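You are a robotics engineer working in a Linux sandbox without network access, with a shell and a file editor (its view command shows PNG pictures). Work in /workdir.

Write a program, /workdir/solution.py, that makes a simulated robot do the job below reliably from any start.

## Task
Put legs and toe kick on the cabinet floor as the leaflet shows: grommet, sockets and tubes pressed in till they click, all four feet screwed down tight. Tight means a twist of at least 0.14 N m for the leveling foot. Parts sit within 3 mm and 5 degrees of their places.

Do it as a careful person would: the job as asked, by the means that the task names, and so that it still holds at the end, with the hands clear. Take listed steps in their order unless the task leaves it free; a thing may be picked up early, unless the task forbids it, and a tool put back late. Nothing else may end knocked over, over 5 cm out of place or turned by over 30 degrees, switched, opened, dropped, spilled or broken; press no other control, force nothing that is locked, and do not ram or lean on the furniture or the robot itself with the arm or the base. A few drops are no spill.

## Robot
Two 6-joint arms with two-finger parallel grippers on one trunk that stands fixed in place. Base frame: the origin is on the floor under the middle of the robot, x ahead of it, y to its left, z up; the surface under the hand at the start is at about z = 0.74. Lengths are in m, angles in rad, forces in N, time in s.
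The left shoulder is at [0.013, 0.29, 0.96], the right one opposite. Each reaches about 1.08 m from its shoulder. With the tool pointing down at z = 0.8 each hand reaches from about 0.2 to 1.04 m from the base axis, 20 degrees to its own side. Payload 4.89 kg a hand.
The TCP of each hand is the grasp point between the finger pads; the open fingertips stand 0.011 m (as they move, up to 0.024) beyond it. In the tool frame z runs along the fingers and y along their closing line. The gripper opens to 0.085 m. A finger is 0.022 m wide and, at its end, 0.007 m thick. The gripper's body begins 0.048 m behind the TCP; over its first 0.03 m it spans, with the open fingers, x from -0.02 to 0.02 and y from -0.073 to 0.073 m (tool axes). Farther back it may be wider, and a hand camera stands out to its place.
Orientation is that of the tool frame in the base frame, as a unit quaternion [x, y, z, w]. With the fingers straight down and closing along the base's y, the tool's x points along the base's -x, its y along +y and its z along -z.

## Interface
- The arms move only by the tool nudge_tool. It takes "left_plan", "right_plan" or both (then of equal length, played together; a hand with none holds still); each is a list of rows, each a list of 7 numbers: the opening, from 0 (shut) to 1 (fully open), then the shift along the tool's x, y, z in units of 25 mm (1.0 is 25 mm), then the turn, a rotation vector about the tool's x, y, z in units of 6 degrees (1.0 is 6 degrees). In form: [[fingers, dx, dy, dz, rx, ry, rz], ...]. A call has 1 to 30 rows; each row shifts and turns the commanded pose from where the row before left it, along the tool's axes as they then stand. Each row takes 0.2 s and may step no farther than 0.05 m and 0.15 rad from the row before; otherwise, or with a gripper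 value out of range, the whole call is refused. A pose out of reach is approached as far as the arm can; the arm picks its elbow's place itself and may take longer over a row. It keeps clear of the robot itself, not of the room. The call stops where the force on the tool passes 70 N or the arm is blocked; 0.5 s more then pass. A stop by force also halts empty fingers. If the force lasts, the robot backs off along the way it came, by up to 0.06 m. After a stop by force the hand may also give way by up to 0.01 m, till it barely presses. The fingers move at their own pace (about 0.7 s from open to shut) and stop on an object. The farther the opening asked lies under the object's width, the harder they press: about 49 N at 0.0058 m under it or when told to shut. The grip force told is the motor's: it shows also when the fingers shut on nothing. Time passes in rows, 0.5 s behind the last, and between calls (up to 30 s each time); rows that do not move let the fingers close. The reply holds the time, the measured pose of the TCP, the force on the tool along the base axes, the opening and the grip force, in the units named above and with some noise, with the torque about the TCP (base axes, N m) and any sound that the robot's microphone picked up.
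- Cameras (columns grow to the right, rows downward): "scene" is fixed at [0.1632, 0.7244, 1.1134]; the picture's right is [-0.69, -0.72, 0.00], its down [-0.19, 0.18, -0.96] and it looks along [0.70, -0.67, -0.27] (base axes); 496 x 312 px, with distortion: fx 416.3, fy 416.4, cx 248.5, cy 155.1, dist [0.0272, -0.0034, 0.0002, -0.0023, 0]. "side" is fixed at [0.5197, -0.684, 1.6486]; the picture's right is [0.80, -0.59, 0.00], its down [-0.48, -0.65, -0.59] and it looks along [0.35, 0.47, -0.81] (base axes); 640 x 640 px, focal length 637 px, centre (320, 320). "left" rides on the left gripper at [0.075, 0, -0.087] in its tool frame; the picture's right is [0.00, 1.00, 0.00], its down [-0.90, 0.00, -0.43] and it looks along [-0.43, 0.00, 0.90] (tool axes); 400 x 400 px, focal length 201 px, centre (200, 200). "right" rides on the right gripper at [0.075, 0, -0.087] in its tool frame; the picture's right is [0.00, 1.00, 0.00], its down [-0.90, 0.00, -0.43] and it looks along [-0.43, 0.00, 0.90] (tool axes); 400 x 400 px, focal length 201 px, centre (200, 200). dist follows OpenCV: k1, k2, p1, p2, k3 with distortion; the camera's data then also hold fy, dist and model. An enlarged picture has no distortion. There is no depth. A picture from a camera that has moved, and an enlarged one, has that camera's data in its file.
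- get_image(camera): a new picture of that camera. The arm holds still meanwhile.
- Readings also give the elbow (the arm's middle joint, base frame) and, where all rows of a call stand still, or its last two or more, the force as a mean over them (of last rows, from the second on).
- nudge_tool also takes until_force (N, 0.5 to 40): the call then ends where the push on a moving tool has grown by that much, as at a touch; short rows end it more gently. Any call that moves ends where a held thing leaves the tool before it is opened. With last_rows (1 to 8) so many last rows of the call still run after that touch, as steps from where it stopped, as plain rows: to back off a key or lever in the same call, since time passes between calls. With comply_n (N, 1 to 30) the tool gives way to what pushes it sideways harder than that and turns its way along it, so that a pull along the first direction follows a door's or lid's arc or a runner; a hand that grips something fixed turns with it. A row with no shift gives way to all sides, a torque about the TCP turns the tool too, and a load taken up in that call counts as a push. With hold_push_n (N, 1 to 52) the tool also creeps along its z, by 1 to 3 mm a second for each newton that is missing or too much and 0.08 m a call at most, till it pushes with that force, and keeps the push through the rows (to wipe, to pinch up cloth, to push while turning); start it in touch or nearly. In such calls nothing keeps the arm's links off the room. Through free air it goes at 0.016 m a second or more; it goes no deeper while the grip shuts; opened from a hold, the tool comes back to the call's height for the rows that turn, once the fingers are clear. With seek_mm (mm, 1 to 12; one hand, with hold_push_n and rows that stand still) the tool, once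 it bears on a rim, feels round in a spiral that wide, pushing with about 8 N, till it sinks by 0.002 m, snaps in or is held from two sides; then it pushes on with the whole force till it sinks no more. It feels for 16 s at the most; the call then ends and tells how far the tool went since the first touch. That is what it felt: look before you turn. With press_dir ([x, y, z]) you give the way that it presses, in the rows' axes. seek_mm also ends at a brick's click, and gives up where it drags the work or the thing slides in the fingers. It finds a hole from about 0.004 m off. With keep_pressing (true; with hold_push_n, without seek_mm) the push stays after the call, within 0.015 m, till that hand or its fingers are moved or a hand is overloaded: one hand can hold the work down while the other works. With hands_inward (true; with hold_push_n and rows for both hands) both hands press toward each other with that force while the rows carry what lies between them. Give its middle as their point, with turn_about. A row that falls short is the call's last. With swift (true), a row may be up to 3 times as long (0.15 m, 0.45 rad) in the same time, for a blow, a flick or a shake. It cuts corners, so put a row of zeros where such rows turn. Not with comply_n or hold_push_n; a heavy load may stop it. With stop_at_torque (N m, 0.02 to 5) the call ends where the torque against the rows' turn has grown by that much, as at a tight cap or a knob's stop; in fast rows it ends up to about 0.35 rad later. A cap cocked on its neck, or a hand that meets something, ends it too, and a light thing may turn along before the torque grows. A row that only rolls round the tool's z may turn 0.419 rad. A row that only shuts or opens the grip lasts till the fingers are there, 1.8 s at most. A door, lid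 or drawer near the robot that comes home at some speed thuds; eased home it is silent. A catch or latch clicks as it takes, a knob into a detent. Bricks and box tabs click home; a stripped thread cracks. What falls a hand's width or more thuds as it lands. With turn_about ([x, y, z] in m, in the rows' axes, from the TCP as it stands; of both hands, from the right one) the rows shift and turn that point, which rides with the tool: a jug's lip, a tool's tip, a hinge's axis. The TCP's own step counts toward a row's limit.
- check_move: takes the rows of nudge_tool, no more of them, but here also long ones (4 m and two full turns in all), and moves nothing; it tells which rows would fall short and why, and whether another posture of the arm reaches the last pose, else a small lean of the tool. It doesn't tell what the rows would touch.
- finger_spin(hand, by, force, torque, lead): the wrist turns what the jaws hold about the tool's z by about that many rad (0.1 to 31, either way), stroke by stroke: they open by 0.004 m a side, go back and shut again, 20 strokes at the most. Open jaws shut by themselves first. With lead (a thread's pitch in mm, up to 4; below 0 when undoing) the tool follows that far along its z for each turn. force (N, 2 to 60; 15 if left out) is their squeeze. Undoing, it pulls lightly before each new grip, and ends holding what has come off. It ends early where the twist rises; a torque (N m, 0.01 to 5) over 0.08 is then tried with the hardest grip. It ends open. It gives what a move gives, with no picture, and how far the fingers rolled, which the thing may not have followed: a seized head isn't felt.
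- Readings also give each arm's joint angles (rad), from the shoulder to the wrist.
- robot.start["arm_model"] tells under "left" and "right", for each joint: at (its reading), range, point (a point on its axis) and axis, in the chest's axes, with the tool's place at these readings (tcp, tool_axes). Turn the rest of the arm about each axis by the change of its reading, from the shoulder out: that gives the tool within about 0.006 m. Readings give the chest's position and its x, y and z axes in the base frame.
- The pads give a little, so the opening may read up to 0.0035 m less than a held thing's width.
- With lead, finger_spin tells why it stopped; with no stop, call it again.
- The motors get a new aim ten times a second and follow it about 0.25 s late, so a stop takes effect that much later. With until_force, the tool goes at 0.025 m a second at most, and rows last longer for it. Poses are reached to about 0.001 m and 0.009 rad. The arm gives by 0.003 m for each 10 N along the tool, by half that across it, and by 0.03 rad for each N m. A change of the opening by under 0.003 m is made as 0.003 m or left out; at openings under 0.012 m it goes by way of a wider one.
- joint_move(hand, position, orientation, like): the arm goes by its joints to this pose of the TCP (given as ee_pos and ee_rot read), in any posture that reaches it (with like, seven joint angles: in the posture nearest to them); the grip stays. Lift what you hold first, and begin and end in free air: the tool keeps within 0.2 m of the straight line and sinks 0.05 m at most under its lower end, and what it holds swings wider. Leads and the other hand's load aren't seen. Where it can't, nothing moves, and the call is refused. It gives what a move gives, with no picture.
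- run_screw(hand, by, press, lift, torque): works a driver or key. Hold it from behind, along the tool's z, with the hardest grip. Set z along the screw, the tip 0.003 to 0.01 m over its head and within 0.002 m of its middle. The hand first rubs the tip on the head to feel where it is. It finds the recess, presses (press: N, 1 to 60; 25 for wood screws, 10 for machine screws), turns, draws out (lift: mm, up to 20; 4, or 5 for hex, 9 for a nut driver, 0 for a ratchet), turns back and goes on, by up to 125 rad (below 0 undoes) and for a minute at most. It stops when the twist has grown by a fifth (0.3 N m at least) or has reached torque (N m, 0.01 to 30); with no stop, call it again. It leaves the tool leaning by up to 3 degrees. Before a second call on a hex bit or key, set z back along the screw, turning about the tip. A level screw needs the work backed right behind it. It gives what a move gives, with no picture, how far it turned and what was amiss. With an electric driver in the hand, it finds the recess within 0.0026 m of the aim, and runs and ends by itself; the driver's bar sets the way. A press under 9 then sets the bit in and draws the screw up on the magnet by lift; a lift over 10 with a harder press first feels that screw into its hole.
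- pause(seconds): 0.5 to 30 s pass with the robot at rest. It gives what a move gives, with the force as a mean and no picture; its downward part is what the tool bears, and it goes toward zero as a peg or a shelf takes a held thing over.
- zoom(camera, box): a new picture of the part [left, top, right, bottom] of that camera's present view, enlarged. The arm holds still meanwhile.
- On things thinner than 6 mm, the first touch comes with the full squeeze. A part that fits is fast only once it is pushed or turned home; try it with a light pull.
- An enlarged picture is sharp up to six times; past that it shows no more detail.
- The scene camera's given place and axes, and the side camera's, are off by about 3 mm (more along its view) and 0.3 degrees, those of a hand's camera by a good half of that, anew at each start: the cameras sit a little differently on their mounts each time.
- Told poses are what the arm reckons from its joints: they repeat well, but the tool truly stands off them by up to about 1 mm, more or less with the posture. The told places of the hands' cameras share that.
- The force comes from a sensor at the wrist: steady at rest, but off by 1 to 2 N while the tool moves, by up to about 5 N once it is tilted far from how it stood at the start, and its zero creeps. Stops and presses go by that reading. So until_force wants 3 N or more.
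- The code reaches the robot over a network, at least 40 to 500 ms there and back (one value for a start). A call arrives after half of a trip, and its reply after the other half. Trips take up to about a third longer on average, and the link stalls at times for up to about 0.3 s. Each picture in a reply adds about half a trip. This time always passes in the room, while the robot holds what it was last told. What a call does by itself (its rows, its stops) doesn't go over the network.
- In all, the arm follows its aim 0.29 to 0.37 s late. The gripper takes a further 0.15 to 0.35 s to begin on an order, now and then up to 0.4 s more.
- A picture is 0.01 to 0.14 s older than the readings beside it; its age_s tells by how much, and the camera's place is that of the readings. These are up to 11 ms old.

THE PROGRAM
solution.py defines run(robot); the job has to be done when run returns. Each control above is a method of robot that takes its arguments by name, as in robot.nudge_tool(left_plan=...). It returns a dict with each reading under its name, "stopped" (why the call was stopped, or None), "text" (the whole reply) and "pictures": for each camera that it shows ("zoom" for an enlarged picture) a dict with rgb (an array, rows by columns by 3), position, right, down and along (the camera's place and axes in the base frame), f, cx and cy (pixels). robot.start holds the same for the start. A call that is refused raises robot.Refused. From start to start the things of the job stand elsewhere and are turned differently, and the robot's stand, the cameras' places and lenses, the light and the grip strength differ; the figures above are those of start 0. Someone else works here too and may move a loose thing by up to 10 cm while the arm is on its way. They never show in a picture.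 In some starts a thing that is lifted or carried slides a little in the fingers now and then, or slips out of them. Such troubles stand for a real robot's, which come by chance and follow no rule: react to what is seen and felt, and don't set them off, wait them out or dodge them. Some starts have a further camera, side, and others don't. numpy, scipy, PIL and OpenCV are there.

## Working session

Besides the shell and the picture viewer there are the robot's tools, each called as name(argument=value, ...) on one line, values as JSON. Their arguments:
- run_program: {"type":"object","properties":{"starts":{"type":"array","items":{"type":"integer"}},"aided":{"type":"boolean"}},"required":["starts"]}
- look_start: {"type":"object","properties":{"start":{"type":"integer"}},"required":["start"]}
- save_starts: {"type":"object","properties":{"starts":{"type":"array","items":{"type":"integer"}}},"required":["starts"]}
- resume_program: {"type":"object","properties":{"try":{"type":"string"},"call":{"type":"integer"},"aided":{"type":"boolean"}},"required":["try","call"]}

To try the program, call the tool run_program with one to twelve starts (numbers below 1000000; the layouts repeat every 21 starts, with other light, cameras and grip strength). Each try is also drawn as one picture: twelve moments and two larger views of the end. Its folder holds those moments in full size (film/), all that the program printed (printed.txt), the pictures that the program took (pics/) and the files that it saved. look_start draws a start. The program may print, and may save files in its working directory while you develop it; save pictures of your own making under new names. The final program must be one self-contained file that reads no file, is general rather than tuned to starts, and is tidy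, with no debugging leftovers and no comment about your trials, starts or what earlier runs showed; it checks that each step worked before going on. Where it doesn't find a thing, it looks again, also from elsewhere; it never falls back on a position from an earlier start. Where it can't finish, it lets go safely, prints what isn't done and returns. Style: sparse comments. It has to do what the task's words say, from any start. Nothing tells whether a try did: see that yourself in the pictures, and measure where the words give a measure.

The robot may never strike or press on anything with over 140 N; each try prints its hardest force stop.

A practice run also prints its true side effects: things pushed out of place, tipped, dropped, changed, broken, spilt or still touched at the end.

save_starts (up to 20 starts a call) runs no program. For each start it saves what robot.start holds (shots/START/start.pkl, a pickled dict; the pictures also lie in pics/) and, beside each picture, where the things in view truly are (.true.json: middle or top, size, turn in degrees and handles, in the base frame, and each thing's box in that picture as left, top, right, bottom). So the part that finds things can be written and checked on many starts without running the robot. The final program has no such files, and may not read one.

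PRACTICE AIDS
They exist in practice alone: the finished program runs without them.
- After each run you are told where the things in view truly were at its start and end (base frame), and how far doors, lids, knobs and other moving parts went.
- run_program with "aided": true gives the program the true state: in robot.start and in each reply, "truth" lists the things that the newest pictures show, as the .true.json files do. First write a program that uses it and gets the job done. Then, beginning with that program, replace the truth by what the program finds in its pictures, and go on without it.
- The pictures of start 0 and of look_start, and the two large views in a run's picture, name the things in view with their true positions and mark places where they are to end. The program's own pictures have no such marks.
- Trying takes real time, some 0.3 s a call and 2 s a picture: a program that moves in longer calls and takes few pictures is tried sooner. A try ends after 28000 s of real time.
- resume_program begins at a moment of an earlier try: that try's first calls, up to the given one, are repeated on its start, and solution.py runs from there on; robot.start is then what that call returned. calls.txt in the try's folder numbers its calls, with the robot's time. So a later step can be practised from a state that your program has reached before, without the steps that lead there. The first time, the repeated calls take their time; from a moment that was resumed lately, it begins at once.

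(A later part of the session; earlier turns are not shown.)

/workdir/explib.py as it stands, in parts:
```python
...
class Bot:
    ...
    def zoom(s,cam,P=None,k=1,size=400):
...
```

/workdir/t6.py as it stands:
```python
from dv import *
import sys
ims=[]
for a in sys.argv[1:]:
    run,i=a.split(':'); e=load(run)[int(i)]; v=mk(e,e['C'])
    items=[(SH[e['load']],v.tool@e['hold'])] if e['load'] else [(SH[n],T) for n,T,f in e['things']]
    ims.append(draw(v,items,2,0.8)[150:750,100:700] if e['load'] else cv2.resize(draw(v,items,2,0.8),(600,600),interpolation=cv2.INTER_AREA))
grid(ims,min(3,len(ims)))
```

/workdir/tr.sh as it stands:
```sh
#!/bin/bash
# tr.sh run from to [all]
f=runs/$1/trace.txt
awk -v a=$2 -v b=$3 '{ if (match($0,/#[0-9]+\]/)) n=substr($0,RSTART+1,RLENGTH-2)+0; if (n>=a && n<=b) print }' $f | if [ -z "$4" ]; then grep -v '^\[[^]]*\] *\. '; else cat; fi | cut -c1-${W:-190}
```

run_program(starts=[204,300,301,302,303,304,305,306,307,308,309,310], aided=true)

```text
start 204: the program ran to its end; ended at 1616 s after 748 calls; force stops 0; side effects: none; picture: runs/019_start204/film.png
truly, at the start (base frame, m): toe kick board middle [0.791, 0.3, 0.785], turned 6.0 degrees; pipe grommet middle [0.669, -0.503, 0.751], turned 79.0 degrees; leg socket middle [0.826, -0.411, 0.759], turned -65.0 degrees; leg socket middle [0.64, -0.405, 0.759], turned 176.0 degrees; leg socket middle [0.826, -0.274, 0.759], turned -162.0 degrees; leg socket middle [1.062, -0.292, 0.759], turned 170.0 degrees; leg tube middle [0.725, -0.301, 0.755], turned -110.0 degrees; leg tube middle [0.661, 0.037, 0.755], turned 123.0 degrees; leg tube middle [1.0, -0.128, 0.755], turned 76.0 degrees; leg tube middle [0.95, -0.363, 0.755], turned -148.0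 degrees; leveling foot middle [0.743, 0.544, 0.758], turned 70.0 degrees; leveling foot middle [0.797, 0.456, 0.758], turned 119.0 degrees; leveling foot middle [1.049, 0.388, 0.758], turned -132.0 degrees; leveling foot middle [0.964, 0.493, 0.758], turned 39.0 degrees; slotted rest middle [0.794, 0.274, 0.754], turned 6.0 degrees; cabinet floor panel middle [0.825, 0.0, 0.749], turned -90.0 degrees
truly, at the end (base frame, m): toe kick board middle [0.757, -0.001, 0.795], turned -90.0 degrees; pipe grommet middle [0.835, -0.001, 0.757], turned 120.0 degrees; leg socket middle [0.9, 0.114, 0.766], turned -35.0 degrees; leg socket middle [0.77, 0.114, 0.766], turned -149.0 degrees; leg socket middle [0.9, -0.116, 0.766], turned -152.0 degrees; leg socket middle [0.77, -0.116, 0.766], turned 170.0 degrees; leg tube middle [0.77, 0.114, 0.807], turned -150.0 degrees; leg tube middle [0.9, 0.114, 0.807], turned -160.0 degrees; leg tube middle [0.77, -0.116, 0.807], turned 169.0 degrees; leg tube middle [0.9, -0.116, 0.807], turned -80.0 degrees; leveling foot middle [0.9, 0.114, 0.848], turned 36.0 degrees; leveling foot middle [0.77, 0.114, 0.848], turned 99.0 degrees; leveling foot middle [0.77, -0.116, 0.848], turned -171.0 degrees; leveling foot middle [0.9, -0.116, 0.848], turned -4.0 degrees; slotted rest middle [0.794, 0.274, 0.754], turned 6.0 degrees
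left to do 0 time 1615.6 cpu 135

start 300: the program ran to its end; ended at 1838 s after 831 calls; force stops 0; side effects: none; picture: runs/019_start300/film.png
truly, at the start (base frame, m): toe kick board middle [0.803, 0.26, 0.785], turned 1.0 degrees; pipe grommet middle [0.972, -0.375, 0.751], turned -16.0 degrees; leg socket middle [0.645, 0.008, 0.759], turned 177.0 degrees; leg socket middle [0.686, -0.263, 0.759], turned -8.0 degrees; leg socket middle [0.665, -0.465, 0.759], turned -31.0 degrees; leg socket middle [0.999, -0.288, 0.759], turned -57.0 degrees; leg tube middle [0.797, -0.251, 0.755], turned -5.0 degrees; leg tube middle [0.677, -0.357, 0.755], turned -62.0 degrees; leg tube middle [1.128, -0.391, 0.755], turned -39.0 degrees; leg tube middle [0.847, -0.353, 0.755], turned 36.0 degrees; leveling foot middle [0.656, 0.416, 0.758], turned -158.0 degrees; leveling foot middle [0.818, 0.384, 0.758], turned 63.0 degrees; leveling foot middle [0.924, 0.427, 0.758], turned 139.0 degrees; leveling foot middle [1.099, 0.37, 0.758], turned -25.0 degrees; slotted rest middle [0.804, 0.234, 0.754], turned 1.0 degrees; cabinet floor panel middle [0.825, -0.05, 0.749], turned -90.0 degrees
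truly, at the end (base frame, m): toe kick board middle [0.757, -0.051, 0.795], turned -90.0 degrees; pipe grommet middle [0.835, -0.05, 0.757], turned 14.0 degrees; leg socket middle [0.9, 0.065, 0.766], turned -173.0 degrees; leg socket middle [0.77, 0.065, 0.766], turned -28.0 degrees; leg socket middle [0.901, -0.165, 0.766], turned -1.0 degrees; leg socket middle [0.771, -0.165, 0.766], turned -48.0 degrees; leg tube middle [0.901, -0.165, 0.807], turned -146.0 degrees; leg tube middle [0.9, 0.065, 0.807], turned -162.0 degrees; leg tube middle [0.771, -0.165, 0.807], turned 147.0 degrees; leg tube middle [0.77, 0.065, 0.807], turned -168.0 degrees; leveling foot middle [0.77, 0.065, 0.848], turned 173.0 degrees; leveling foot middle [0.901, -0.165, 0.848], turned 23.0 degrees; leveling foot middle [0.9, 0.065, 0.848], turned 119.0 degrees; leveling foot middle [0.771, -0.165, 0.848], turned -54.0 degrees; slotted rest middle [0.804, 0.234, 0.754], turned 1.0 degrees
left to do 0 time 1838.4 cpu 182

start 301: the program ran to its end; ended at 1822 s after 812 calls; force stops 0; side effects: none; picture: runs/019_start301/film.png
truly, at the start (base frame, m): toe kick board middle [0.777, 0.312, 0.785], turned -8.0 degrees; pipe grommet middle [0.651, -0.318, 0.751], turned 42.0 degrees; leg socket middle [0.654, -0.218, 0.759], turned -67.0 degrees; leg socket middle [0.772, -0.328, 0.759], turned -107.0 degrees; leg socket middle [0.879, -0.309, 0.759], turned -3.0 degrees; leg socket middle [1.002, -0.387, 0.759], turned -122.0 degrees; leg tube middle [0.737, -0.447, 0.755], turned -67.0 degrees; leg tube middle [0.815, -0.204, 0.755], turned 172.0 degrees; leg tube middle [0.982, -0.187, 0.755], turned 85.0 degrees; leg tube middle [0.959, -0.538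, 0.755], turned 149.0 degrees; leveling foot middle [0.741, 0.422, 0.758], turned 87.0 degrees; leveling foot middle [0.632, 0.106, 0.758], turned -129.0 degrees; leveling foot middle [1.002, 0.21, 0.758], turned -22.0 degrees; leveling foot middle [0.957, 0.517, 0.758], turned -7.0 degrees; slotted rest middle [0.773, 0.286, 0.754], turned -8.0 degrees; cabinet floor panel middle [0.825, 0.0, 0.749], turned -90.0 degrees
truly, at the end (base frame, m): toe kick board middle [0.758, -0.001, 0.795], turned -90.0 degrees; pipe grommet middle [0.836, -0.001, 0.757], turned 42.0 degrees; leg socket middle [0.9, 0.114, 0.766], turned -40.0 degrees; leg socket middle [0.77, 0.114, 0.766], turned -78.0 degrees; leg socket middle [0.901, -0.116, 0.766], turned -96.0 degrees; leg socket middle [0.771, -0.116, 0.766], turned -99.0 degrees; leg tube middle [0.9, 0.114, 0.807], turned -160.0 degrees; leg tube middle [0.771, -0.116, 0.807], turned -165.0 degrees; leg tube middle [0.77, 0.114, 0.807], turned -146.0 degrees; leg tube middle [0.901, -0.116, 0.807], turned -78.0 degrees; leveling foot middle [0.9, 0.114, 0.848], turned 67.0 degrees; leveling foot middle [0.901, -0.116, 0.848], turned -149.0 degrees; leveling foot middle [0.771, -0.116, 0.848], turned -51.0 degrees; leveling foot middle [0.77, 0.114, 0.848], turned -26.0 degrees; slotted rest middle [0.773, 0.286, 0.754], turned -8.0 degrees
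Looking again: the socket slipped out of the fingers.
Looking again: the tube slipped out of the fingers.
left to do 0 time 1821.7 cpu 198

start 302: the program ran to its end; ended at 1723 s after 757 calls; force stops 0; side effects: none; picture: runs/019_start302/film.png
truly, at the start (base frame, m): toe kick board middle [0.802, 0.241, 0.785], turned 5.0 degrees; pipe grommet middle [0.886, -0.259, 0.751], turned 165.0 degrees; leg socket middle [0.862, -0.364, 0.759], turned 114.0 degrees; leg socket middle [0.652, -0.086, 0.759], turned 95.0 degrees; leg socket middle [0.715, -0.264, 0.759], turned 115.0 degrees; leg socket middle [0.967, -0.403, 0.759], turned 175.0 degrees; leg tube middle [0.662, -0.369, 0.755], turned 9.0 degrees; leg tube middle [0.785, -0.354, 0.755], turned 94.0 degrees; leg tube middle [0.649, -0.511, 0.755], turned 95.0 degrees; leg tube middle [0.827, -0.468, 0.755], turned 140.0 degrees; leveling foot middle [0.64, 0.366, 0.758], turned 5.0 degrees; leveling foot middle [0.775, 0.342, 0.758], turned -91.0 degrees; leveling foot middle [0.758, 0.448, 0.758], turned -5.0 degrees; leveling foot middle [1.059, 0.249, 0.758], turned 38.0 degrees; slotted rest middle [0.804, 0.215, 0.754], turned 5.0 degrees
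truly, at the end (base frame, m): toe kick board middle [0.757, -0.051, 0.795], turned -90.0 degrees; pipe grommet middle [0.835, -0.051, 0.757], turned 133.0 degrees; leg socket middle [0.9, -0.166, 0.766], turned 134.0 degrees; leg socket middle [0.9, 0.064, 0.766], turned 115.0 degrees; leg socket middle [0.77, 0.064, 0.766], turned 65.0 degrees; leg socket middle [0.77, -0.166, 0.766], turned -165.0 degrees; leg tube middle [0.9, -0.166, 0.807], turned -163.0 degrees; leg tube middle [0.77, 0.064, 0.807], turned -149.0 degrees; leg tube middle [0.77, -0.166, 0.807], turned -170.0 degrees; leg tube middle [0.9, 0.064, 0.807], turned -32.0 degrees; leveling foot middle [0.9, 0.064, 0.848], turned -15.0 degrees; leveling foot middle [0.77, 0.064, 0.848], turned -110.0 degrees; leveling foot middle [0.9, -0.166, 0.848], turned -45.0 degrees; leveling foot middle [0.77, -0.166, 0.848], turned 48.0 degrees
Looking again: the tube slipped out of the fingers.
left to do 0 time 1722.9 cpu 151

start 303: the program ran to its end; ended at 1606 s after 735 calls; force stops 0; side effects: none; picture: runs/019_start303/film.png
truly, at the start (base frame, m): toe kick board middle [0.805, 0.321, 0.785], turned 0.0 degrees; pipe grommet middle [0.953, -0.269, 0.751], turned -119.0 degrees; leg socket middle [0.643, -0.089, 0.759], turned 39.0 degrees; leg socket middle [0.65, 0.035, 0.759], turned 40.0 degrees; leg socket middle [0.841, -0.315, 0.759], turned -113.0 degrees; leg socket middle [0.695, -0.396, 0.759], turned 128.0 degrees; leg tube middle [0.811, -0.388, 0.755], turned 175.0 degrees; leg tube middle [0.68, -0.285, 0.755], turned 154.0 degrees; leg tube middle [0.838, -0.174, 0.755], turned 45.0 degrees; leg tube middle [1.048, -0.43, 0.755], turned 156.0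 degrees; leveling foot middle [0.915, 0.522, 0.758], turned 100.0 degrees; leveling foot middle [0.762, 0.43, 0.758], turned -124.0 degrees; leveling foot middle [0.881, 0.413, 0.758], turned 126.0 degrees; leveling foot middle [0.657, 0.51, 0.758], turned -115.0 degrees; slotted rest middle [0.805, 0.295, 0.754], turned 0.0 degrees; cabinet floor panel middle [0.826, 0.05, 0.749], turned -90.0 degrees
truly, at the end (base frame, m): toe kick board middle [0.757, 0.05, 0.795], turned -90.0 degrees; pipe grommet middle [0.835, 0.049, 0.757], turned -96.0 degrees; leg socket middle [0.771, 0.165, 0.766], turned 48.0 degrees; leg socket middle [0.901, 0.164, 0.766], turned 50.0 degrees; leg socket middle [0.769, -0.065, 0.766], turned -90.0 degrees; leg socket middle [0.899, -0.066, 0.766], turned 149.0 degrees; leg tube middle [0.899, -0.066, 0.807], turned -80.0 degrees; leg tube middle [0.901, 0.164, 0.807], turned 80.0 degrees; leg tube middle [0.769, -0.065, 0.807], turned -172.0 degrees; leg tube middle [0.771, 0.165, 0.807], turned -70.0 degrees; leveling foot middle [0.769, -0.065, 0.848], turned 50.0 degrees; leveling foot middle [0.771, 0.165, 0.848], turned -144.0 degrees; leveling foot middle [0.901, 0.164, 0.848], turned 106.0 degrees; leveling foot middle [0.899, -0.066, 0.848], turned -164.0 degrees; slotted rest middle [0.805, 0.295, 0.754], turned 0.0 degrees
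left to do 0 time 1606.0 cpu 160

start 304: the program ran to its end; ended at 1075 s after 503 calls; force stops 0; side effects: none; picture: runs/019_start304/film.png
truly, at the start (base frame, m): toe kick board middle [0.797, 0.145, 0.785], turned -7.0 degrees; pipe grommet middle [0.975, -0.469, 0.751], turned 75.0 degrees; leg socket middle [0.755, -0.516, 0.759], turned -137.0 degrees; leg socket middle [0.7, -0.336, 0.759], turned 86.0 degrees; leg socket middle [0.65, -0.234, 0.759], turned -124.0 degrees; leg socket middle [0.903, -0.313, 0.759], turned 115.0 degrees; leg tube middle [0.651, -0.135, 0.755], turned 33.0 degrees; leg tube middle [0.673, -0.476, 0.755], turned -106.0 degrees; leg tube middle [0.973, -0.582, 0.755], turned -143.0 degrees; leg tube middle [0.842, -0.407, 0.755], turned 167.0 degrees; leveling foot middle [0.822, 0.373, 0.758], turned 26.0 degrees; leveling foot middle [0.94, 0.304, 0.758], turned 87.0 degrees; leveling foot middle [0.77, 0.249, 0.758], turned -101.0 degrees; leveling foot middle [1.013, 0.237, 0.758], turned 86.0 degrees; slotted rest middle [0.794, 0.119, 0.754], turned -7.0 degrees
truly, at the end (base frame, m): toe kick board middle [0.797, 0.145, 0.785], turned -7.0 degrees; pipe grommet middle [0.835, -0.101, 0.757], turned 95.0 degrees; leg socket middle [0.9, -0.216, 0.766], turned -116.0 degrees; leg socket middle [0.77, 0.014, 0.766], turned 106.0 degrees; leg socket middle [0.9, 0.014, 0.766], turned -136.0 degrees; leg socket middle [0.77, -0.216, 0.766], turned 65.0 degrees; leg tube middle [0.77, 0.014, 0.807], turned -161.0 degrees; leg tube middle [0.9, -0.216, 0.807], turned -180.0 degrees; leg tube middle [0.9, 0.014, 0.807], turned -160.0 degrees; leg tube middle [0.962, -0.387, 0.755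], turned 142.0 degrees; leveling foot middle [0.822, 0.373, 0.758], turned 26.0 degrees; leveling foot middle [0.94, 0.304, 0.758], turned 87.0 degrees; leveling foot middle [0.77, 0.249, 0.758], turned -101.0 degrees; leveling foot middle [1.013, 0.237, 0.758], turned 86.0 degrees
Trying again: the tube did not click.
Trying again: the foot is held fast.
Trying again: the foot is held fast.
Trying again: the foot is held fast.
Trying again: the foot is held fast.
Trying again: the foot is held fast.
Trying again: the foot is held fast.
FAILED tube 4 the foot is held fast
Stopped: the foot is held fast.
Not done: the tube at the front right.
Not done: the toe kick.
Not done: the foot at the back left.
Not done: the foot at the back right.
Not done: the foot at the front left.
Not done: the foot at the front right.
left to do 6 time 1074.6 cpu 189

start 305: the program ran to its end; ended at 1583 s after 704 calls; force stops 0; side effects: none; picture: runs/019_start305/film.png
truly, at the start (base frame, m): toe kick board middle [0.814, 0.332, 0.785], turned 10.0 degrees; pipe grommet middle [0.788, -0.271, 0.751], turned 123.0 degrees; leg socket middle [0.649, -0.192, 0.759], turned -42.0 degrees; leg socket middle [0.752, -0.183, 0.759], turned -96.0 degrees; leg socket middle [0.952, -0.281, 0.759], turned -36.0 degrees; leg socket middle [0.941, -0.193, 0.759], turned -171.0 degrees; leg tube middle [0.766, -0.429, 0.755], turned -158.0 degrees; leg tube middle [0.912, -0.489, 0.755], turned 179.0 degrees; leg tube middle [0.667, -0.4, 0.754], turned -165.0 degrees; leg tube middle [0.675, -0.335, 0.754], turned 86.0 degrees; leveling foot middle [0.65, 0.093, 0.758], turned -118.0 degrees; leveling foot middle [0.726, 0.535, 0.758], turned -90.0 degrees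; leveling foot middle [0.651, 0.211, 0.758], turned -87.0 degrees; leveling foot middle [1.079, 0.399, 0.758], turned 18.0 degrees; slotted rest middle [0.819, 0.306, 0.754], turned 10.0 degrees; cabinet floor panel middle [0.825, 0.05, 0.749], turned -90.0 degrees
truly, at the end (base frame, m): toe kick board middle [0.757, 0.05, 0.795], turned -90.0 degrees; pipe grommet middle [0.835, 0.05, 0.757], turned 141.0 degrees; leg socket middle [0.9, 0.165, 0.766], turned -11.0 degrees; leg socket middle [0.77, 0.165, 0.766], turned -76.0 degrees; leg socket middle [0.9, -0.065, 0.766], turned -26.0 degrees; leg socket middle [0.77, -0.065, 0.766], turned -161.0 degrees; leg tube middle [0.77, -0.065, 0.807], turned -50.0 degrees; leg tube middle [0.77, 0.165, 0.807], turned -70.0 degrees; leg tube middle [0.9, 0.165, 0.807], turned -158.0 degrees; leg tube middle [0.9, -0.065, 0.807], turned 175.0 degrees; leveling foot middle [0.9, -0.065, 0.848], turned -138.0 degrees; leveling foot middle [0.9, 0.165, 0.848], turned -120.0 degrees; leveling foot middle [0.77, 0.165, 0.848], turned -87.0 degrees; leveling foot middle [0.77, -0.065, 0.848], turned 18.0 degrees; slotted rest middle [0.819, 0.307, 0.754], turned 10.0 degrees
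left to do 0 time 1582.8 cpu 130

start 306: the program ran to its end; ended at 1572 s after 772 calls; force stops 0; side effects: none; picture: runs/019_start306/film.png
truly, at the start (base frame, m): toe kick board middle [0.783, 0.193, 0.785], turned 4.0 degrees; pipe grommet middle [0.817, -0.543, 0.751], turned 83.0 degrees; leg socket middle [0.638, -0.223, 0.759], turned 86.0 degrees; leg socket middle [0.804, -0.339, 0.759], turned -107.0 degrees; leg socket middle [0.937, -0.449, 0.759], turned -20.0 degrees; leg socket middle [1.073, -0.374, 0.759], turned -73.0 degrees; leg tube middle [0.7, -0.538, 0.755], turned 13.0 degrees; leg tube middle [0.677, -0.323, 0.755], turned 59.0 degrees; leg tube middle [1.054, -0.299, 0.755], turned -9.0 degrees; leg tube middle [0.839, -0.465, 0.755], turned 158.0 degrees; leveling foot middle [0.651, 0.32, 0.758], turned -34.0 degrees; leveling foot middle [0.839, 0.426, 0.758], turned -62.0 degrees; leveling foot middle [0.87, 0.32, 0.758], turned 45.0 degrees; leveling foot middle [1.043, 0.314, 0.758], turned 145.0 degrees; slotted rest middle [0.784, 0.167, 0.754], turned 4.0 degrees
truly, at the end (base frame, m): toe kick board middle [0.757, -0.05, 0.795], turned -90.0 degrees; pipe grommet middle [0.835, -0.051, 0.757], turned 123.0 degrees; leg socket middle [0.901, 0.064, 0.766], turned 116.0 degrees; leg socket middle [0.771, 0.064, 0.766], turned -78.0 degrees; leg socket middle [0.9, -0.166, 0.766], turned 0.0 degrees; leg socket middle [0.77, -0.166, 0.766], turned -63.0 degrees; leg tube middle [0.901, 0.064, 0.807], turned -160.0 degrees; leg tube middle [0.9, -0.166, 0.807], turned -170.0 degrees; leg tube middle [0.77, -0.166, 0.807], turned 176.0 degrees; leg tube middle [0.771, 0.064, 0.807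], turned -61.0 degrees; leveling foot middle [0.9, -0.166, 0.848], turned -64.0 degrees; leveling foot middle [0.901, 0.064, 0.848], turned -82.0 degrees; leveling foot middle [0.771, 0.064, 0.848], turned 25.0 degrees; leveling foot middle [0.77, -0.166, 0.848], turned 115.0 degrees
left to do 0 time 1571.5 cpu 123

start 307: the program ran to its end; ended at 1933 s after 819 calls; force stops 0; side effects: none; picture: runs/019_start307/film.png
truly, at the start (base frame, m): toe kick board middle [0.781, 0.199, 0.785], turned 4.0 degrees; pipe grommet middle [0.835, -0.386, 0.751], turned 168.0 degrees; leg socket middle [0.64, -0.447, 0.759], turned -13.0 degrees; leg socket middle [0.665, -0.264, 0.759], turned 175.0 degrees; leg socket middle [0.859, -0.285, 0.759], turned 130.0 degrees; leg socket middle [1.016, -0.238, 0.759], turned 84.0 degrees; leg tube middle [0.736, -0.512, 0.755], turned 126.0 degrees; leg tube middle [0.921, -0.472, 0.755], turned -35.0 degrees; leg tube middle [0.616, -0.324, 0.755], turned -174.0 degrees; leg tube middle [0.944, -0.366, 0.755], turned 10.0 degrees; leveling foot middle [0.94, 0.381, 0.758], turned 23.0 degrees; leveling foot middle [0.855, 0.319, 0.758], turned -75.0 degrees; leveling foot middle [0.842, 0.445, 0.758], turned -61.0 degrees; leveling foot middle [1.004, 0.26, 0.758], turned 31.0 degrees; slotted rest middle [0.783, 0.173, 0.754], turned 4.0 degrees
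truly, at the end (base frame, m): toe kick board middle [0.757, -0.051, 0.795], turned -90.0 degrees; pipe grommet middle [0.836, -0.05, 0.757], turned -162.0 degrees; leg socket middle [0.771, 0.065, 0.766], turned 36.0 degrees; leg socket middle [0.901, 0.065, 0.766], turned -118.0 degrees; leg socket middle [0.9, -0.165, 0.766], turned 140.0 degrees; leg socket middle [0.77, -0.165, 0.766], turned 97.0 degrees; leg tube middle [0.9, -0.165, 0.807], turned -80.0 degrees; leg tube middle [0.77, -0.165, 0.807], turned -159.0 degrees; leg tube middle [0.901, 0.065, 0.807], turned 169.0 degrees; leg tube middle [0.771, 0.065, 0.807], turned -160.0 degrees; leveling foot middle [0.77, -0.165, 0.848], turned -17.0 degrees; leveling foot middle [0.771, 0.065, 0.848], turned -95.0 degrees; leveling foot middle [0.901, 0.065, 0.848], turned -83.0 degrees; leveling foot middle [0.9, -0.165, 0.848], turned 1.0 degrees
left to do 0 time 1933.2 cpu 182

start 308: the program ran to its end; ended at 1672 s after 783 calls; force stops 0; side effects: none; picture: runs/019_start308/film.png
truly, at the start (base frame, m): toe kick board middle [0.798, 0.195, 0.785], turned 4.0 degrees; pipe grommet middle [0.777, -0.515, 0.751], turned 100.0 degrees; leg socket middle [0.915, -0.314, 0.759], turned 99.0 degrees; leg socket middle [0.692, -0.286, 0.759], turned 84.0 degrees; leg socket middle [0.648, -0.153, 0.759], turned -103.0 degrees; leg socket middle [1.01, -0.283, 0.759], turned 68.0 degrees; leg tube middle [0.804, -0.285, 0.755], turned -8.0 degrees; leg tube middle [0.64, -0.356, 0.755], turned -171.0 degrees; leg tube middle [0.956, -0.408, 0.755], turned -87.0 degrees; leg tube middle [0.74, -0.417, 0.755], turned -79.0 degrees; leveling foot middle [0.631, 0.317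, 0.758], turned -65.0 degrees; leveling foot middle [0.826, 0.306, 0.758], turned -172.0 degrees; leveling foot middle [0.73, 0.422, 0.758], turned -79.0 degrees; leveling foot middle [0.987, 0.393, 0.758], turned -127.0 degrees; slotted rest middle [0.8, 0.168, 0.754], turned 4.0 degrees; cabinet floor panel middle [0.825, -0.05, 0.749], turned -90.0 degrees
truly, at the end (base frame, m): toe kick board middle [0.757, -0.049, 0.795], turned -90.0 degrees; pipe grommet middle [0.835, -0.05, 0.757], turned 134.0 degrees; leg socket middle [0.9, -0.165, 0.766], turned 112.0 degrees; leg socket middle [0.77, 0.065, 0.766], turned 98.0 degrees; leg socket middle [0.9, 0.065, 0.766], turned -84.0 degrees; leg socket middle [0.77, -0.165, 0.766], turned 79.0 degrees; leg tube middle [0.77, -0.165, 0.807], turned 179.0 degrees; leg tube middle [0.9, -0.165, 0.807], turned -80.0 degrees; leg tube middle [0.77, 0.065, 0.807], turned -158.0 degrees; leg tube middle [0.9, 0.065, 0.807], turned -161.0 degrees; leveling foot middle [0.9, -0.165, 0.848], turned -104.0 degrees; leveling foot middle [0.9, 0.065, 0.848], turned 178.0 degrees; leveling foot middle [0.77, 0.065, 0.848], turned -109.0 degrees; leveling foot middle [0.77, -0.165, 0.848], turned -166.0 degrees
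left to do 0 time 1672.0 cpu 167

start 309: the program ran to its end; ended at 1716 s after 740 calls; force stops 0; side effects: none; picture: runs/019_start309/film.png
truly, at the start (base frame, m): toe kick board middle [0.791, 0.3, 0.785], turned 6.0 degrees; pipe grommet middle [0.669, -0.503, 0.751], turned 79.0 degrees; leg socket middle [0.826, -0.411, 0.759], turned -65.0 degrees; leg socket middle [0.64, -0.405, 0.759], turned 176.0 degrees; leg socket middle [0.826, -0.274, 0.759], turned -162.0 degrees; leg socket middle [1.062, -0.292, 0.759], turned 170.0 degrees; leg tube middle [0.725, -0.301, 0.755], turned -110.0 degrees; leg tube middle [0.661, 0.037, 0.755], turned 123.0 degrees; leg tube middle [1.0, -0.128, 0.755], turned 76.0 degrees; leg tube middle [0.95, -0.363, 0.755], turned -148.0 degrees; leveling foot middle [0.743, 0.544, 0.758], turned 70.0 degrees; leveling foot middle [0.797, 0.456, 0.758], turned 119.0 degrees; leveling foot middle [1.049, 0.388, 0.758], turned -132.0 degrees; leveling foot middle [0.964, 0.493, 0.758], turned 39.0 degrees
truly, at the end (base frame, m): toe kick board middle [0.757, -0.001, 0.795], turned -90.0 degrees; pipe grommet middle [0.835, -0.001, 0.757], turned 120.0 degrees; leg socket middle [0.901, 0.114, 0.766], turned -35.0 degrees; leg socket middle [0.771, 0.115, 0.766], turned -144.0 degrees; leg socket middle [0.899, -0.116, 0.766], turned -151.0 degrees; leg socket middle [0.769, -0.115, 0.766], turned 170.0 degrees; leg tube middle [0.771, 0.115, 0.807], turned -150.0 degrees; leg tube middle [0.901, 0.114, 0.807], turned -161.0 degrees; leg tube middle [0.769, -0.115, 0.807], turned -137.0 degrees; leg tube middle [0.899, -0.116, 0.807], turned -80.0 degrees; leveling foot middle [0.901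, 0.114, 0.848], turned 40.0 degrees; leveling foot middle [0.771, 0.115, 0.848], turned 99.0 degrees; leveling foot middle [0.769, -0.115, 0.848], turned -172.0 degrees; leveling foot middle [0.899, -0.116, 0.848], turned -1.0 degrees; slotted rest middle [0.794, 0.274, 0.754], turned 6.0 degrees
left to do 0 time 1716.3 cpu 136

start 310: the program ran to its end; ended at 1768 s after 753 calls; force stops 0; side effects: none; picture: runs/019_start310/film.png
truly, at the start (base frame, m): toe kick board middle [0.835, 0.255, 0.785], turned 10.0 degrees; pipe grommet middle [0.679, -0.215, 0.751], turned 30.0 degrees; leg socket middle [0.859, -0.342, 0.759], turned -63.0 degrees; leg socket middle [0.651, -0.128, 0.759], turned 154.0 degrees; leg socket middle [0.644, 0.048, 0.759], turned -106.0 degrees; leg socket middle [0.975, -0.217, 0.759], turned 127.0 degrees; leg tube middle [0.636, -0.397, 0.755], turned 7.0 degrees; leg tube middle [0.941, -0.454, 0.755], turned -77.0 degrees; leg tube middle [0.811, -0.456, 0.755], turned 36.0 degrees; leg tube middle [0.989, -0.104, 0.755], turned -108.0 degrees; leveling foot middle [0.839, 0.454, 0.758], turned -46.0 degrees; leveling foot middle [0.666, 0.479, 0.758], turned -124.0 degrees; leveling foot middle [0.742, 0.388, 0.758], turned 26.0 degrees; leveling foot middle [1.02, 0.456, 0.758], turned 168.0 degrees; slotted rest middle [0.839, 0.229, 0.754], turned 10.0 degrees; cabinet floor panel middle [0.825, 0.0, 0.749], turned -90.0 degrees
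truly, at the end (base frame, m): toe kick board middle [0.757, -0.002, 0.795], turned -90.0 degrees; pipe grommet middle [0.835, -0.001, 0.757], turned 8.0 degrees; leg socket middle [0.9, -0.116, 0.766], turned -53.0 degrees; leg socket middle [0.77, 0.114, 0.766], turned 164.0 degrees; leg socket middle [0.9, 0.114, 0.766], turned -96.0 degrees; leg socket middle [0.77, -0.116, 0.766], turned 166.0 degrees; leg tube middle [0.9, 0.114, 0.807], turned -160.0 degrees; leg tube middle [0.77, -0.116, 0.807], turned -159.0 degrees; leg tube middle [0.77, 0.114, 0.807], turned -143.0 degrees; leg tube middle [0.9, -0.116, 0.807], turned -98.0 degrees; leveling foot middle [0.77, -0.116, 0.848], turned -86.0 degrees; leveling foot middle [0.77, 0.114, 0.848], turned -154.0 degrees; leveling foot middle [0.9, 0.114, 0.848], turned 6.0 degrees; leveling foot middle [0.9, -0.116, 0.848], turned 129.0 degrees
left to do 0 time 1768.1 cpu 177
```

```bash
cd /workdir && python3 sm.py 019 | cut -c1-260; awk '/DONE tube 3/{f=1} f' runs/019_start304/trace.txt | grep -v '^\[[^]]*\] *\. ' | head -60 | cut -c1-170
```

```text
204: G0 S1 S2 S3 S4 [90] T1 T2 T3 relay T4 K s3.0 F1 s3.0 F2 s3.0 F3 s3.0 F4
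300: [90] re [0] top G0 S1 S2 S3 S4 relay T1 T2 relay T3 relay T4 K s3.0 F1 s3.0 F2 s3.0 F3 s3.0 F4
301: top G0 re [0] S1 <#153 drop socket REAL> [90] [48] S2 S3 S4 relay <#278 drop tube REAL> [90] T1 T2 T3 T4 K s3.0 F1 s3.0 F2 s3.0 F3 s3.0 F4
302: top G0 S1 S2 S3 S4 [90] <#211 drop tube REAL> [81] T1 T2 T3 T4 K s3.0 F1 s3.0 F2 s3.0 F3 s3.0 F4
303: G0 S1 S2 S3 S4 T1 T2 T3 relay T4 K s3.0 F1 s3.0 F2 s3.0 F3 s3.0 F4
304: [90] G0 S1 S2 S3 S4 T1 T2 T3 top <#299 the tube did not click> WRONG#311 [90] noplan WRONG#347 noplan clear <#358 the foot is held fast> noplan WRONG#370 noplan clear <#382 the foot is held fast> noplan WRONG#394 noplan clear <#405 the foot is held fast> 
305: G0 S1 S2 S3 S4 T1 T2 T3 T4 K s3.0 F1 s3.0 F2 s3.0 F3 s3.0 F4
306: G0 S1 S2 S3 S4 T1 T2 T3 relay T4 K s3.0 F1 s3.0 F2 s3.0 F3 s3.0 F4
307: top G0 S1 S2 S3 re [0] S4 T1 T2 relay T3 relay T4 K s3.0 F1 s3.0 F2 s3.0 F3 s3.0 F4
308: G0 re [0] S1 S2 S3 S4 [90] T1 T2 T3 relay T4 K s3.0 F1 s3.0 F2 s3.0 F3 s3.0 F4
309: G0 S1 S2 S3 S4 [90] T1 T2 T3 relay T4 K s3.0 F1 s3.0 F2 s3.0 F3 s3.0 F4
310: G0 S1 S2 S3 S4 relay T1 T2 T3 relay T4 K s3.0 F1 s3.0 F2 s3.0 F3 s3.0 F4
[ 532.5 #272] DONE tube 3
[ 532.5 #272] PLAN 
[ 532.5 #272] = plan right tube at [ 0.84  -0.407  0.755] tr1 cost 2.3 lean 45>45 open 0.05 gc 0.0 to [ 0.7695 -0.2156  0.763 ] final=True
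[ 532.5 #272] EXAMINE tube [ 0.8399 -0.4071  0.755 ] est 90 m2.01 tr1 TRUE  d=[2.1 0.1 0. ] yaw=167.0 tilt=90
[ 539.8 #276]   LOOK 37
[ 539.8 #276] = examine tube [ 0.8399 -0.4068  0.755 ] est 90 m1.92 tr2 TRUE  d=[ 2.1 -0.2  0. ] yaw=167.0 tilt=90
[ 539.8 #276] PLAN 
[ 539.8 #276] = plan right tube at [ 0.84  -0.407  0.755] tr2 cost 1.8 lean 45>45 open 0.05 gc 0.0 to [ 0.7695 -0.2156  0.763 ] final=True
[ 539.8 #276] CONFIRM 
[ 545.1 #279]   LOOK 38
[ 545.1 #279] = confirm ok tube [ 0.8384 -0.4062  0.755 ] est 90 m1.63 tr2 TRUE  d=[ 3.6 -0.8  0. ] yaw=167.0 tilt=90
[ 545.1 #279] PICK_UP 
[ 556.8 #286] INSERT 
[ 561.5 #287]   LOWER_IN put [ 0.7773 -0.2248  0.8191]
[ 565.7 #290]   = lower_in True off [-0.4  0.1 -4.9]
[ 570.2 #293]   PRESS_HOME 
[ 580.2 #299]     !! Trouble the tube did not click
[ 580.2 #299]   !! Trouble the tube did not click
[ 580.2 #299] BACK_OFF 
[ 583.4 #301] PLAN 
[ 583.4 #301] = plan right tube at [ 0.769 -0.216  0.807] tr1 cost 2.0 lean 0>0 open 0.05 gc 0.0 to [ 0.7695 -0.2156  0.763 ] final=True
[ 583.4 #301] EXAMINE tube [ 0.7695 -0.2156  0.807 ] est 0 m1.63 tr1 TRUE OTHER leg socket d=[  1.5   0.6 -41. ] yaw=65.0 tilt=0
[ 593.7 #305]   LOOK 39
[ 599.4 #308]   LOOK 40
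[ 607.6 #311]   LOOK 41
[ 607.6 #311] = examine foot [ 0.7696 -0.2163  0.7679] est 180 m1.43 tr2 TRUE OTHER leg socket d=[ 1.4  1.3 -1.9] yaw=65.0 tilt=0
[ 623.4 #316] LOOK 42
[ 627.9 #319] LOOK 43
[ 632.9 #322] LOOK 44
[ 637.3 #325] LOOK 45
[ 645.3 #329] LOOK 46
[ 645.3 #329] EXAMINE tube [ 0.9609 -0.3875  0.755 ] est 90 m1.80 tr0 TRUE  d=[1.1 0.5 0. ] yaw=142.0 tilt=90
[ 651.5 #332]   LOOK 47
[ 657.2 #335]   LOOK 48
[ 665.2 #338]   LOOK 49
[ 665.2 #338] = examine tube [ 0.9611 -0.3874  0.755 ] est 90 m2.02 tr2 TRUE  d=[0.9 0.4 0. ] yaw=142.0 tilt=90
[ 665.2 #338] = search 8 looks 
      toe kick [0.7939 0.1193 0.786 ] est 0 m2.25 tr2 TRUE  d=[-0.3 -0.1 -1.1] yaw=-7.0 tilt=0
      foot [0.9395 0.3039 0.758 ] est 0 m2.01 tr1 TRUE  d=[0.5 0.1 0. ] yaw=87.0 tilt=0
      foot [0.822  0.3726 0.758 ] est 0 m2.25 tr1 TRUE  d=[0.  0.4 0. ] yaw=26.0 tilt=0
      foot [0.7704 0.2483 0.758 ] est 0 m2.10 tr1 TRUE  d=[-0.4  0.7  0. ] yaw=-101.0 tilt=0
      foot [1.0123 0.2374 0.758 ] est 0 m2.01 tr1 TRUE  d=[ 0.7 -0.4  0. ] yaw=86.0 tilt=0
      foot [ 0.7696 -0.2163  0.7679] est 180 m1.43 tr2 TRUE OTHER leg socket d=[ 1.4  1.3 -1.9] yaw=65.0 tilt=0
      tube [ 0.9611 -0.3874  0.755 ] est 90 m2.02 tr2 TRUE  d=[0.9 0.4 0. ] yaw=142.0 tilt=90
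[ 665.2 #338] PLAN 
[ 665.2 #338] = plan None
[ 665.2 #338] EXAMINE foot [ 0.7696 -0.2163  0.7679] est 180 m1.43 tr2 TRUE OTHER leg socket d=[ 1.4  1.3 -1.9] yaw=65.0 tilt=0
[ 681.0 #341]   LOOK 50
[ 686.7 #344]   LOOK 51
[ 694.8 #347]   LOOK 52
[ 694.8 #347] = examine foot [ 0.7695 -0.2161  0.7679] est 180 m1.60 tr2 TRUE OTHER leg socket d=[ 1.5  1.1 -1.9] yaw=65.0 tilt=0
[ 694.8 #347] PLAN 
[ 694.8 #347] = plan None
[ 694.8 #347] CLEARING 
[ 694.8 #347] = clearing right foot at [ 0.77  -0.216  0.768] tr2 cost 5.2 lean 36>36 open 0.06 gc 1 to [ 0.7103 -0.3417  0.776 ] final=False
[ 694.8 #347] CONFIRM 
[ 711.8 #350]   LOOK 53
[ 711.8 #350] = confirm ok foot [ 0.7698 -0.2156  0.7679] est 180 m1.78 tr2 TRUE OTHER leg socket d=[ 1.2  0.6 -1.9] yaw=65.0 tilt=0
[ 711.8 #350] PICK_UP 
[ 726.1 #358]   !! Trouble the foot is held fast
```

```bash
cd /workdir && W=220 ./tr.sh 019_start304 279 301 all | sed 's/  */ /g' | cut -c1-175; python3 t6.py 019_start304:37 019_start304:38 019_start304:39
```

```text
[ 545.1 #279] LOOK 38
[ 545.1 #279] = confirm ok tube [ 0.8384 -0.4062 0.755 ] est 90 m1.63 tr2 TRUE d=[ 3.6 -0.8 0. ] yaw=167.0 tilt=90
[ 545.1 #279] PICK_UP 
[ 546.8 #280] . r 3 o=50 [0.7792, -0.3924, 0.8168] F [0.2, -0.8, 0.9] M [0.1, 0.1, 0.08] w 0.0504 0.0 
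[ 550.4 #281] . r 15 o=50 {'until_force': 7} [0.8279, -0.4035, 0.7673] F [0.0, -0.8, 1.0] M [0.1, 0.07, 0.09] w 0.0504 0.0 
[ 551.3 #282] . r 1 o=50 [0.8265, -0.4027, 0.7673] F [0.4, -0.6, 1.4] M [0.09, 0.17, 0.06] w 0.0504 0.0 
[ 552.8 #283] . r 1 o=0 [0.8265, -0.4027, 0.7674] F [0.2, -0.9, 2.0] M [0.09, 0.16, 0.07] w 0.0293 46.9 
[ 555.1 #285] . r 3 o=0 [0.8264, -0.4028, 0.7751] F [-0.1, -0.5, 0.1] M [0.05, 0.0, 0.04] w 0.0293 46.9 
[ 556.8 #286] . r 5 o=0 [0.8274, -0.4028, 0.8176] F [1.1, -0.4, 0.5] M [0.05, 0.15, 0.0] w 0.0293 46.6 
[ 556.8 #286] INSERT 
[ 561.5 #287] . r 19 o=0 [0.7773, -0.2244, 0.8666] F [-1.2, 2.5, 1.0] M [-0.35, -0.2, 0.09] w 0.0293 46.9 
[ 561.5 #287] LOWER_IN put [ 0.7773 -0.2248 0.8191]
[ 562.6 #288] . r 2 o=0 [0.7775, -0.2242, 0.8542] F [-1.5, 2.6, 2.1] M [-0.45, -0.31, 0.08] w 0.0293 46.9 
[ 563.4 #289] . r 1 o=0 [0.7776, -0.2252, 0.8535] F [-1.1, 2.9, 1.5] M [-0.46, -0.24, 0.12] w 0.0293 46.9 
[ 565.7 #290] . r 8 o=0 {'until_force': 5} [0.7769, -0.2247, 0.8142] F [-0.8, 2.7, 1.6] M [-0.43, -0.23, 0.14] w 0.0293 47.4 
[ 565.7 #290] = lower_in True off [-0.4 0.1 -4.9]
[ 567.0 #291] . r 3 o=0 [0.7767, -0.2248, 0.8095] F [-0.9, 3.3, 2.3] M [-0.46, -0.17, 0.17] w 0.0293 47.1 
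[ 568.3 #292] . r 1 o=50 [0.7768, -0.2249, 0.8095] F [-1.4, 2.9, 1.7] M [-0.42, -0.26, 0.08] w 0.0504 0.0 
[ 570.2 #293] . r 6 o=50 [0.8088, -0.2635, 0.8591] F [-0.5, 2.5, 1.9] M [-0.41, -0.17, 0.14] w 0.0504 0.1 
[ 570.2 #293] PRESS_HOME 
[ 571.5 #294] . r 3 o=50 [0.826, -0.2827, 0.8844] F [-0.4, 3.0, 1.1] M [-0.4, -0.13, 0.17] w 0.0504 0.1 
[ 574.5 #295] . r 8 o=15 [0.7766, -0.2226, 0.9013] F [-0.2, 2.6, 0.9] M [-0.34, -0.08, 0.17] w 0.0144 0.0 
[ 577.4 #297] . r 6 o=15 {'until_force': 5} [0.7767, -0.2226, 0.8736] F [-1.1, 2.9, 1.5] M [-0.42, -0.22, 0.13] w 0.0144 0.1 
[ 578.7 #298] . r 3 o=15 [0.7767, -0.2226, 0.8675] F [-1.2, 2.7, 2.1] M [-0.44, -0.27, 0.1] w 0.0144 0.0 
[ 580.2 #299] . r 4 o=15 [0.7765, -0.2227, 0.9067] F [-1.2, 2.6, 1.6] M [-0.39, -0.24, 0.09] w 0.0144 0.0 
[ 580.2 #299] !! Trouble the tube did not click
[ 580.2 #299] !! Trouble the tube did not click
[ 580.2 #299] BACK_OFF 
[ 581.1 #300] . r 1 o=15 [0.7774, -0.2223, 0.9065] F [-1.2, 2.6, 0.8] M [-0.32, -0.18, 0.08] w 0.0144 0.0 
[ 583.4 #301] . r 6 o=15 {'until_force': 15} [0.7957, -0.2445, 0.9363] F [-1.0, 2.9, 1.4] M [-0.42, -0.2, 0.12] w 0.0144 0.0 
[ 583.4 #301] PLAN 
[ 583.4 #301] = plan right tube at [ 0.769 -0.216 0.807] tr1 cost 2.0 lean 0>0 open 0.05 gc 0.0 to [ 0.7695 -0.2156 0.763 ] final=True
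[ 583.4 #301] EXAMINE tube [ 0.7695 -0.2156 0.807 ] est 0 m1.63 tr1 TRUE OTHER leg socket d=[ 1.5 0.6 -41. ] yaw=65.0 tilt=0
```

View /workdir/view/a.png

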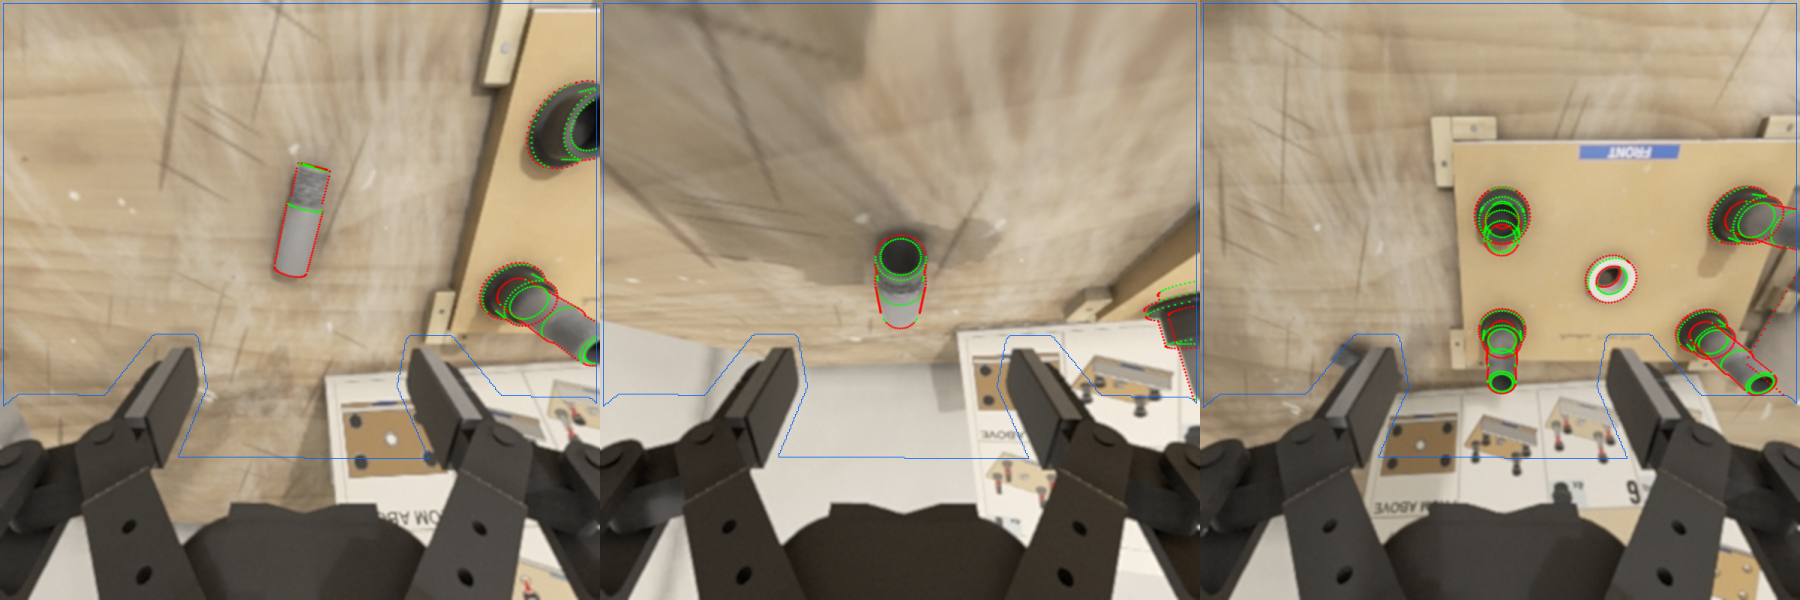

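```bash
cd /workdir && sed -n 286,291p runs/019_start304/calls.txt; grep -n -A12 '^def overlap' src/*.py | cut -d- -f3- | cut -c1-130; sed -n '/^def identify/,/^def /p' src/e_find.py; cat > solution.py <<'EOF'
import cv2
def run(robot):
    r = robot.pause(seconds=0.5)
    z = robot.zoom(camera="right", box=[0, 0, 400, 400])
    for t in z.get("truth") or []:
        if "tube" in t["name"]: print(t["name"], t["centre"], t["yaw"], t["tilt"])
    print(r["right_ee_pos"], r["right_gripper_width"])
    a = z["pictures"]["zoom"]["rgb"]
    b = robot.zoom(camera="scene", box=[160, 60, 420, 220])["pictures"]["zoom"]["rgb"]
    cv2.imwrite("a_hand.png", a[:, :, ::-1]); cv2.imwrite("a_scene.png", b[:, :, ::-1])
EOF
```

```text
286 556.8 s nudge_tool
287 561.5 s nudge_tool
288 562.6 s nudge_tool
289 563.4 s nudge_tool
290 565.7 s nudge_tool
291 567.0 s nudge_tool
src/e_find.py:173:def overlap(one, other):
    cores = [carry(part.T, np.linspace(0.5, 1.5, 5)[:, None] * part.shape.middle) for part in (one, other)]
    return cdist(*cores).min() < 0.024


class Evidence:
    """One map for each of several views, to be read at points of the room; hidden pixels count for little."""

    def __init__(self, views, maps):
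        self.views = views
        self.layers = [cv2.GaussianBlur(np.dstack([image * view.free, view.free]), (0, 0), 1)
                       for view, image in zip(views, maps)]

def identify(guesses, views):
    """The turned part that best explains several views of it: a guess, or a part that is perched or at a slant."""
    guesses = sorted(guesses, key=lambda guess: -guess.merit)
    options = [guess for k, guess in enumerate(guesses) if not any(alike(guess, other, 0.004) for other in guesses[:k])]
    options = [slid(shape, T, views) for _, shape, T in options[:8]]
    best = best_of(options)
    best = best if upright(best.T) else best_of([best, slid(best.shape, flipped(best.shape, best.T), views)])
    perched = appraised(best.shape, fit(best.shape, best.T, views, [0.006 * X, 0.006 * Y, 0.012 * Z])[1], views)
    options.append(perched._replace(merit=perched.merit - 0.1))
    for shape in {guess.shape for guess in options if guess.merit > 0.6 * best.merit}:
        slanting = spot_slanting(shape, carry(best.T, best.shape.middle), views)
        options.append(slanting._replace(merit=slanting.merit - 0.2))
    return best_of([best] + options)


def alike(one, other, within):
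```

resume_program(try="019_start304", call=289, aided=true)

```text
start 304: the program ran to its end; ended at 565 s after 3 calls; force stops 0; side effects: cl leg4 is still touched; picture: runs/020_start304/film.png
truly, at the start (base frame, m): toe kick board middle [0.797, 0.145, 0.785], turned -7.0 degrees; pipe grommet middle [0.975, -0.469, 0.751], turned 75.0 degrees; leg socket middle [0.755, -0.516, 0.759], turned -137.0 degrees; leg socket middle [0.7, -0.336, 0.759], turned 86.0 degrees; leg socket middle [0.65, -0.234, 0.759], turned -124.0 degrees; leg socket middle [0.903, -0.313, 0.759], turned 115.0 degrees; leg tube middle [0.651, -0.135, 0.755], turned 33.0 degrees; leg tube middle [0.673, -0.476, 0.755], turned -106.0 degrees; leg tube middle [0.973, -0.582, 0.755], turned -143.0 degrees; leg tube middle [0.842, -0.407, 0.755], turned 167.0 degrees; leveling foot middle [0.822, 0.373, 0.758], turned 26.0 degrees; leveling foot middle [0.94, 0.304, 0.758], turned 87.0 degrees; leveling foot middle [0.77, 0.249, 0.758], turned -101.0 degrees; leveling foot middle [1.013, 0.237, 0.758], turned 86.0 degrees; slotted rest middle [0.794, 0.119, 0.754], turned -7.0 degrees
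truly, at the end (base frame, m): toe kick board middle [0.797, 0.145, 0.785], turned -7.0 degrees; pipe grommet middle [0.835, -0.1, 0.757], turned 95.0 degrees; leg socket middle [0.901, -0.215, 0.766], turned -116.0 degrees; leg socket middle [0.77, 0.015, 0.766], turned 106.0 degrees; leg socket middle [0.9, 0.015, 0.766], turned -136.0 degrees; leg socket middle [0.771, -0.215, 0.766], turned 65.0 degrees; leg tube middle [0.77, 0.015, 0.807], turned -161.0 degrees; leg tube middle [0.901, -0.215, 0.807], turned -180.0 degrees; leg tube middle [0.9, 0.015, 0.807], turned -160.0 degrees; leg tube middle [0.771, -0.214, 0.894], turned -56.0 degrees; leveling foot middle [0.822, 0.373, 0.758], turned 26.0 degrees; leveling foot middle [0.94, 0.304, 0.758], turned 87.0 degrees; leveling foot middle [0.77, 0.249, 0.758], turned -101.0 degrees; leveling foot middle [1.013, 0.237, 0.758], turned 86.0 degrees; cabinet floor panel middle [0.826, -0.1, 0.749], turned -90.0 degrees; leaflet middle [1.091, -0.161, 0.873], turned -85.0 degrees
leg tube [0.77, 0.015, 0.807] -161.0 0
leg tube [0.901, -0.215, 0.807] -180.0 0
leg tube [0.9, 0.015, 0.807] -160.0 0
leg tube [0.771, -0.214, 0.894] -56.0 3
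[0.7778, -0.225, 0.8534] 0.0293
```

```bash
cd /workdir && python3 -c "
import cv2,numpy as np
a=cv2.imread('runs/020_start304/a_hand.png');b=cv2.imread('runs/020_start304/a_scene.png')
a=cv2.resize(a,(500,500));b=cv2.resize(b,(int(b.shape[1]*500/b.shape[0]),500))
cv2.imwrite('view/a.png',np.hstack([a,b]))"; cp old/final_018.py solution.py; head -5 runs/020_start304/calls.txt | tail -2
```

```text
4 5.9 s zoom
5 7.9 s nudge_tool
```

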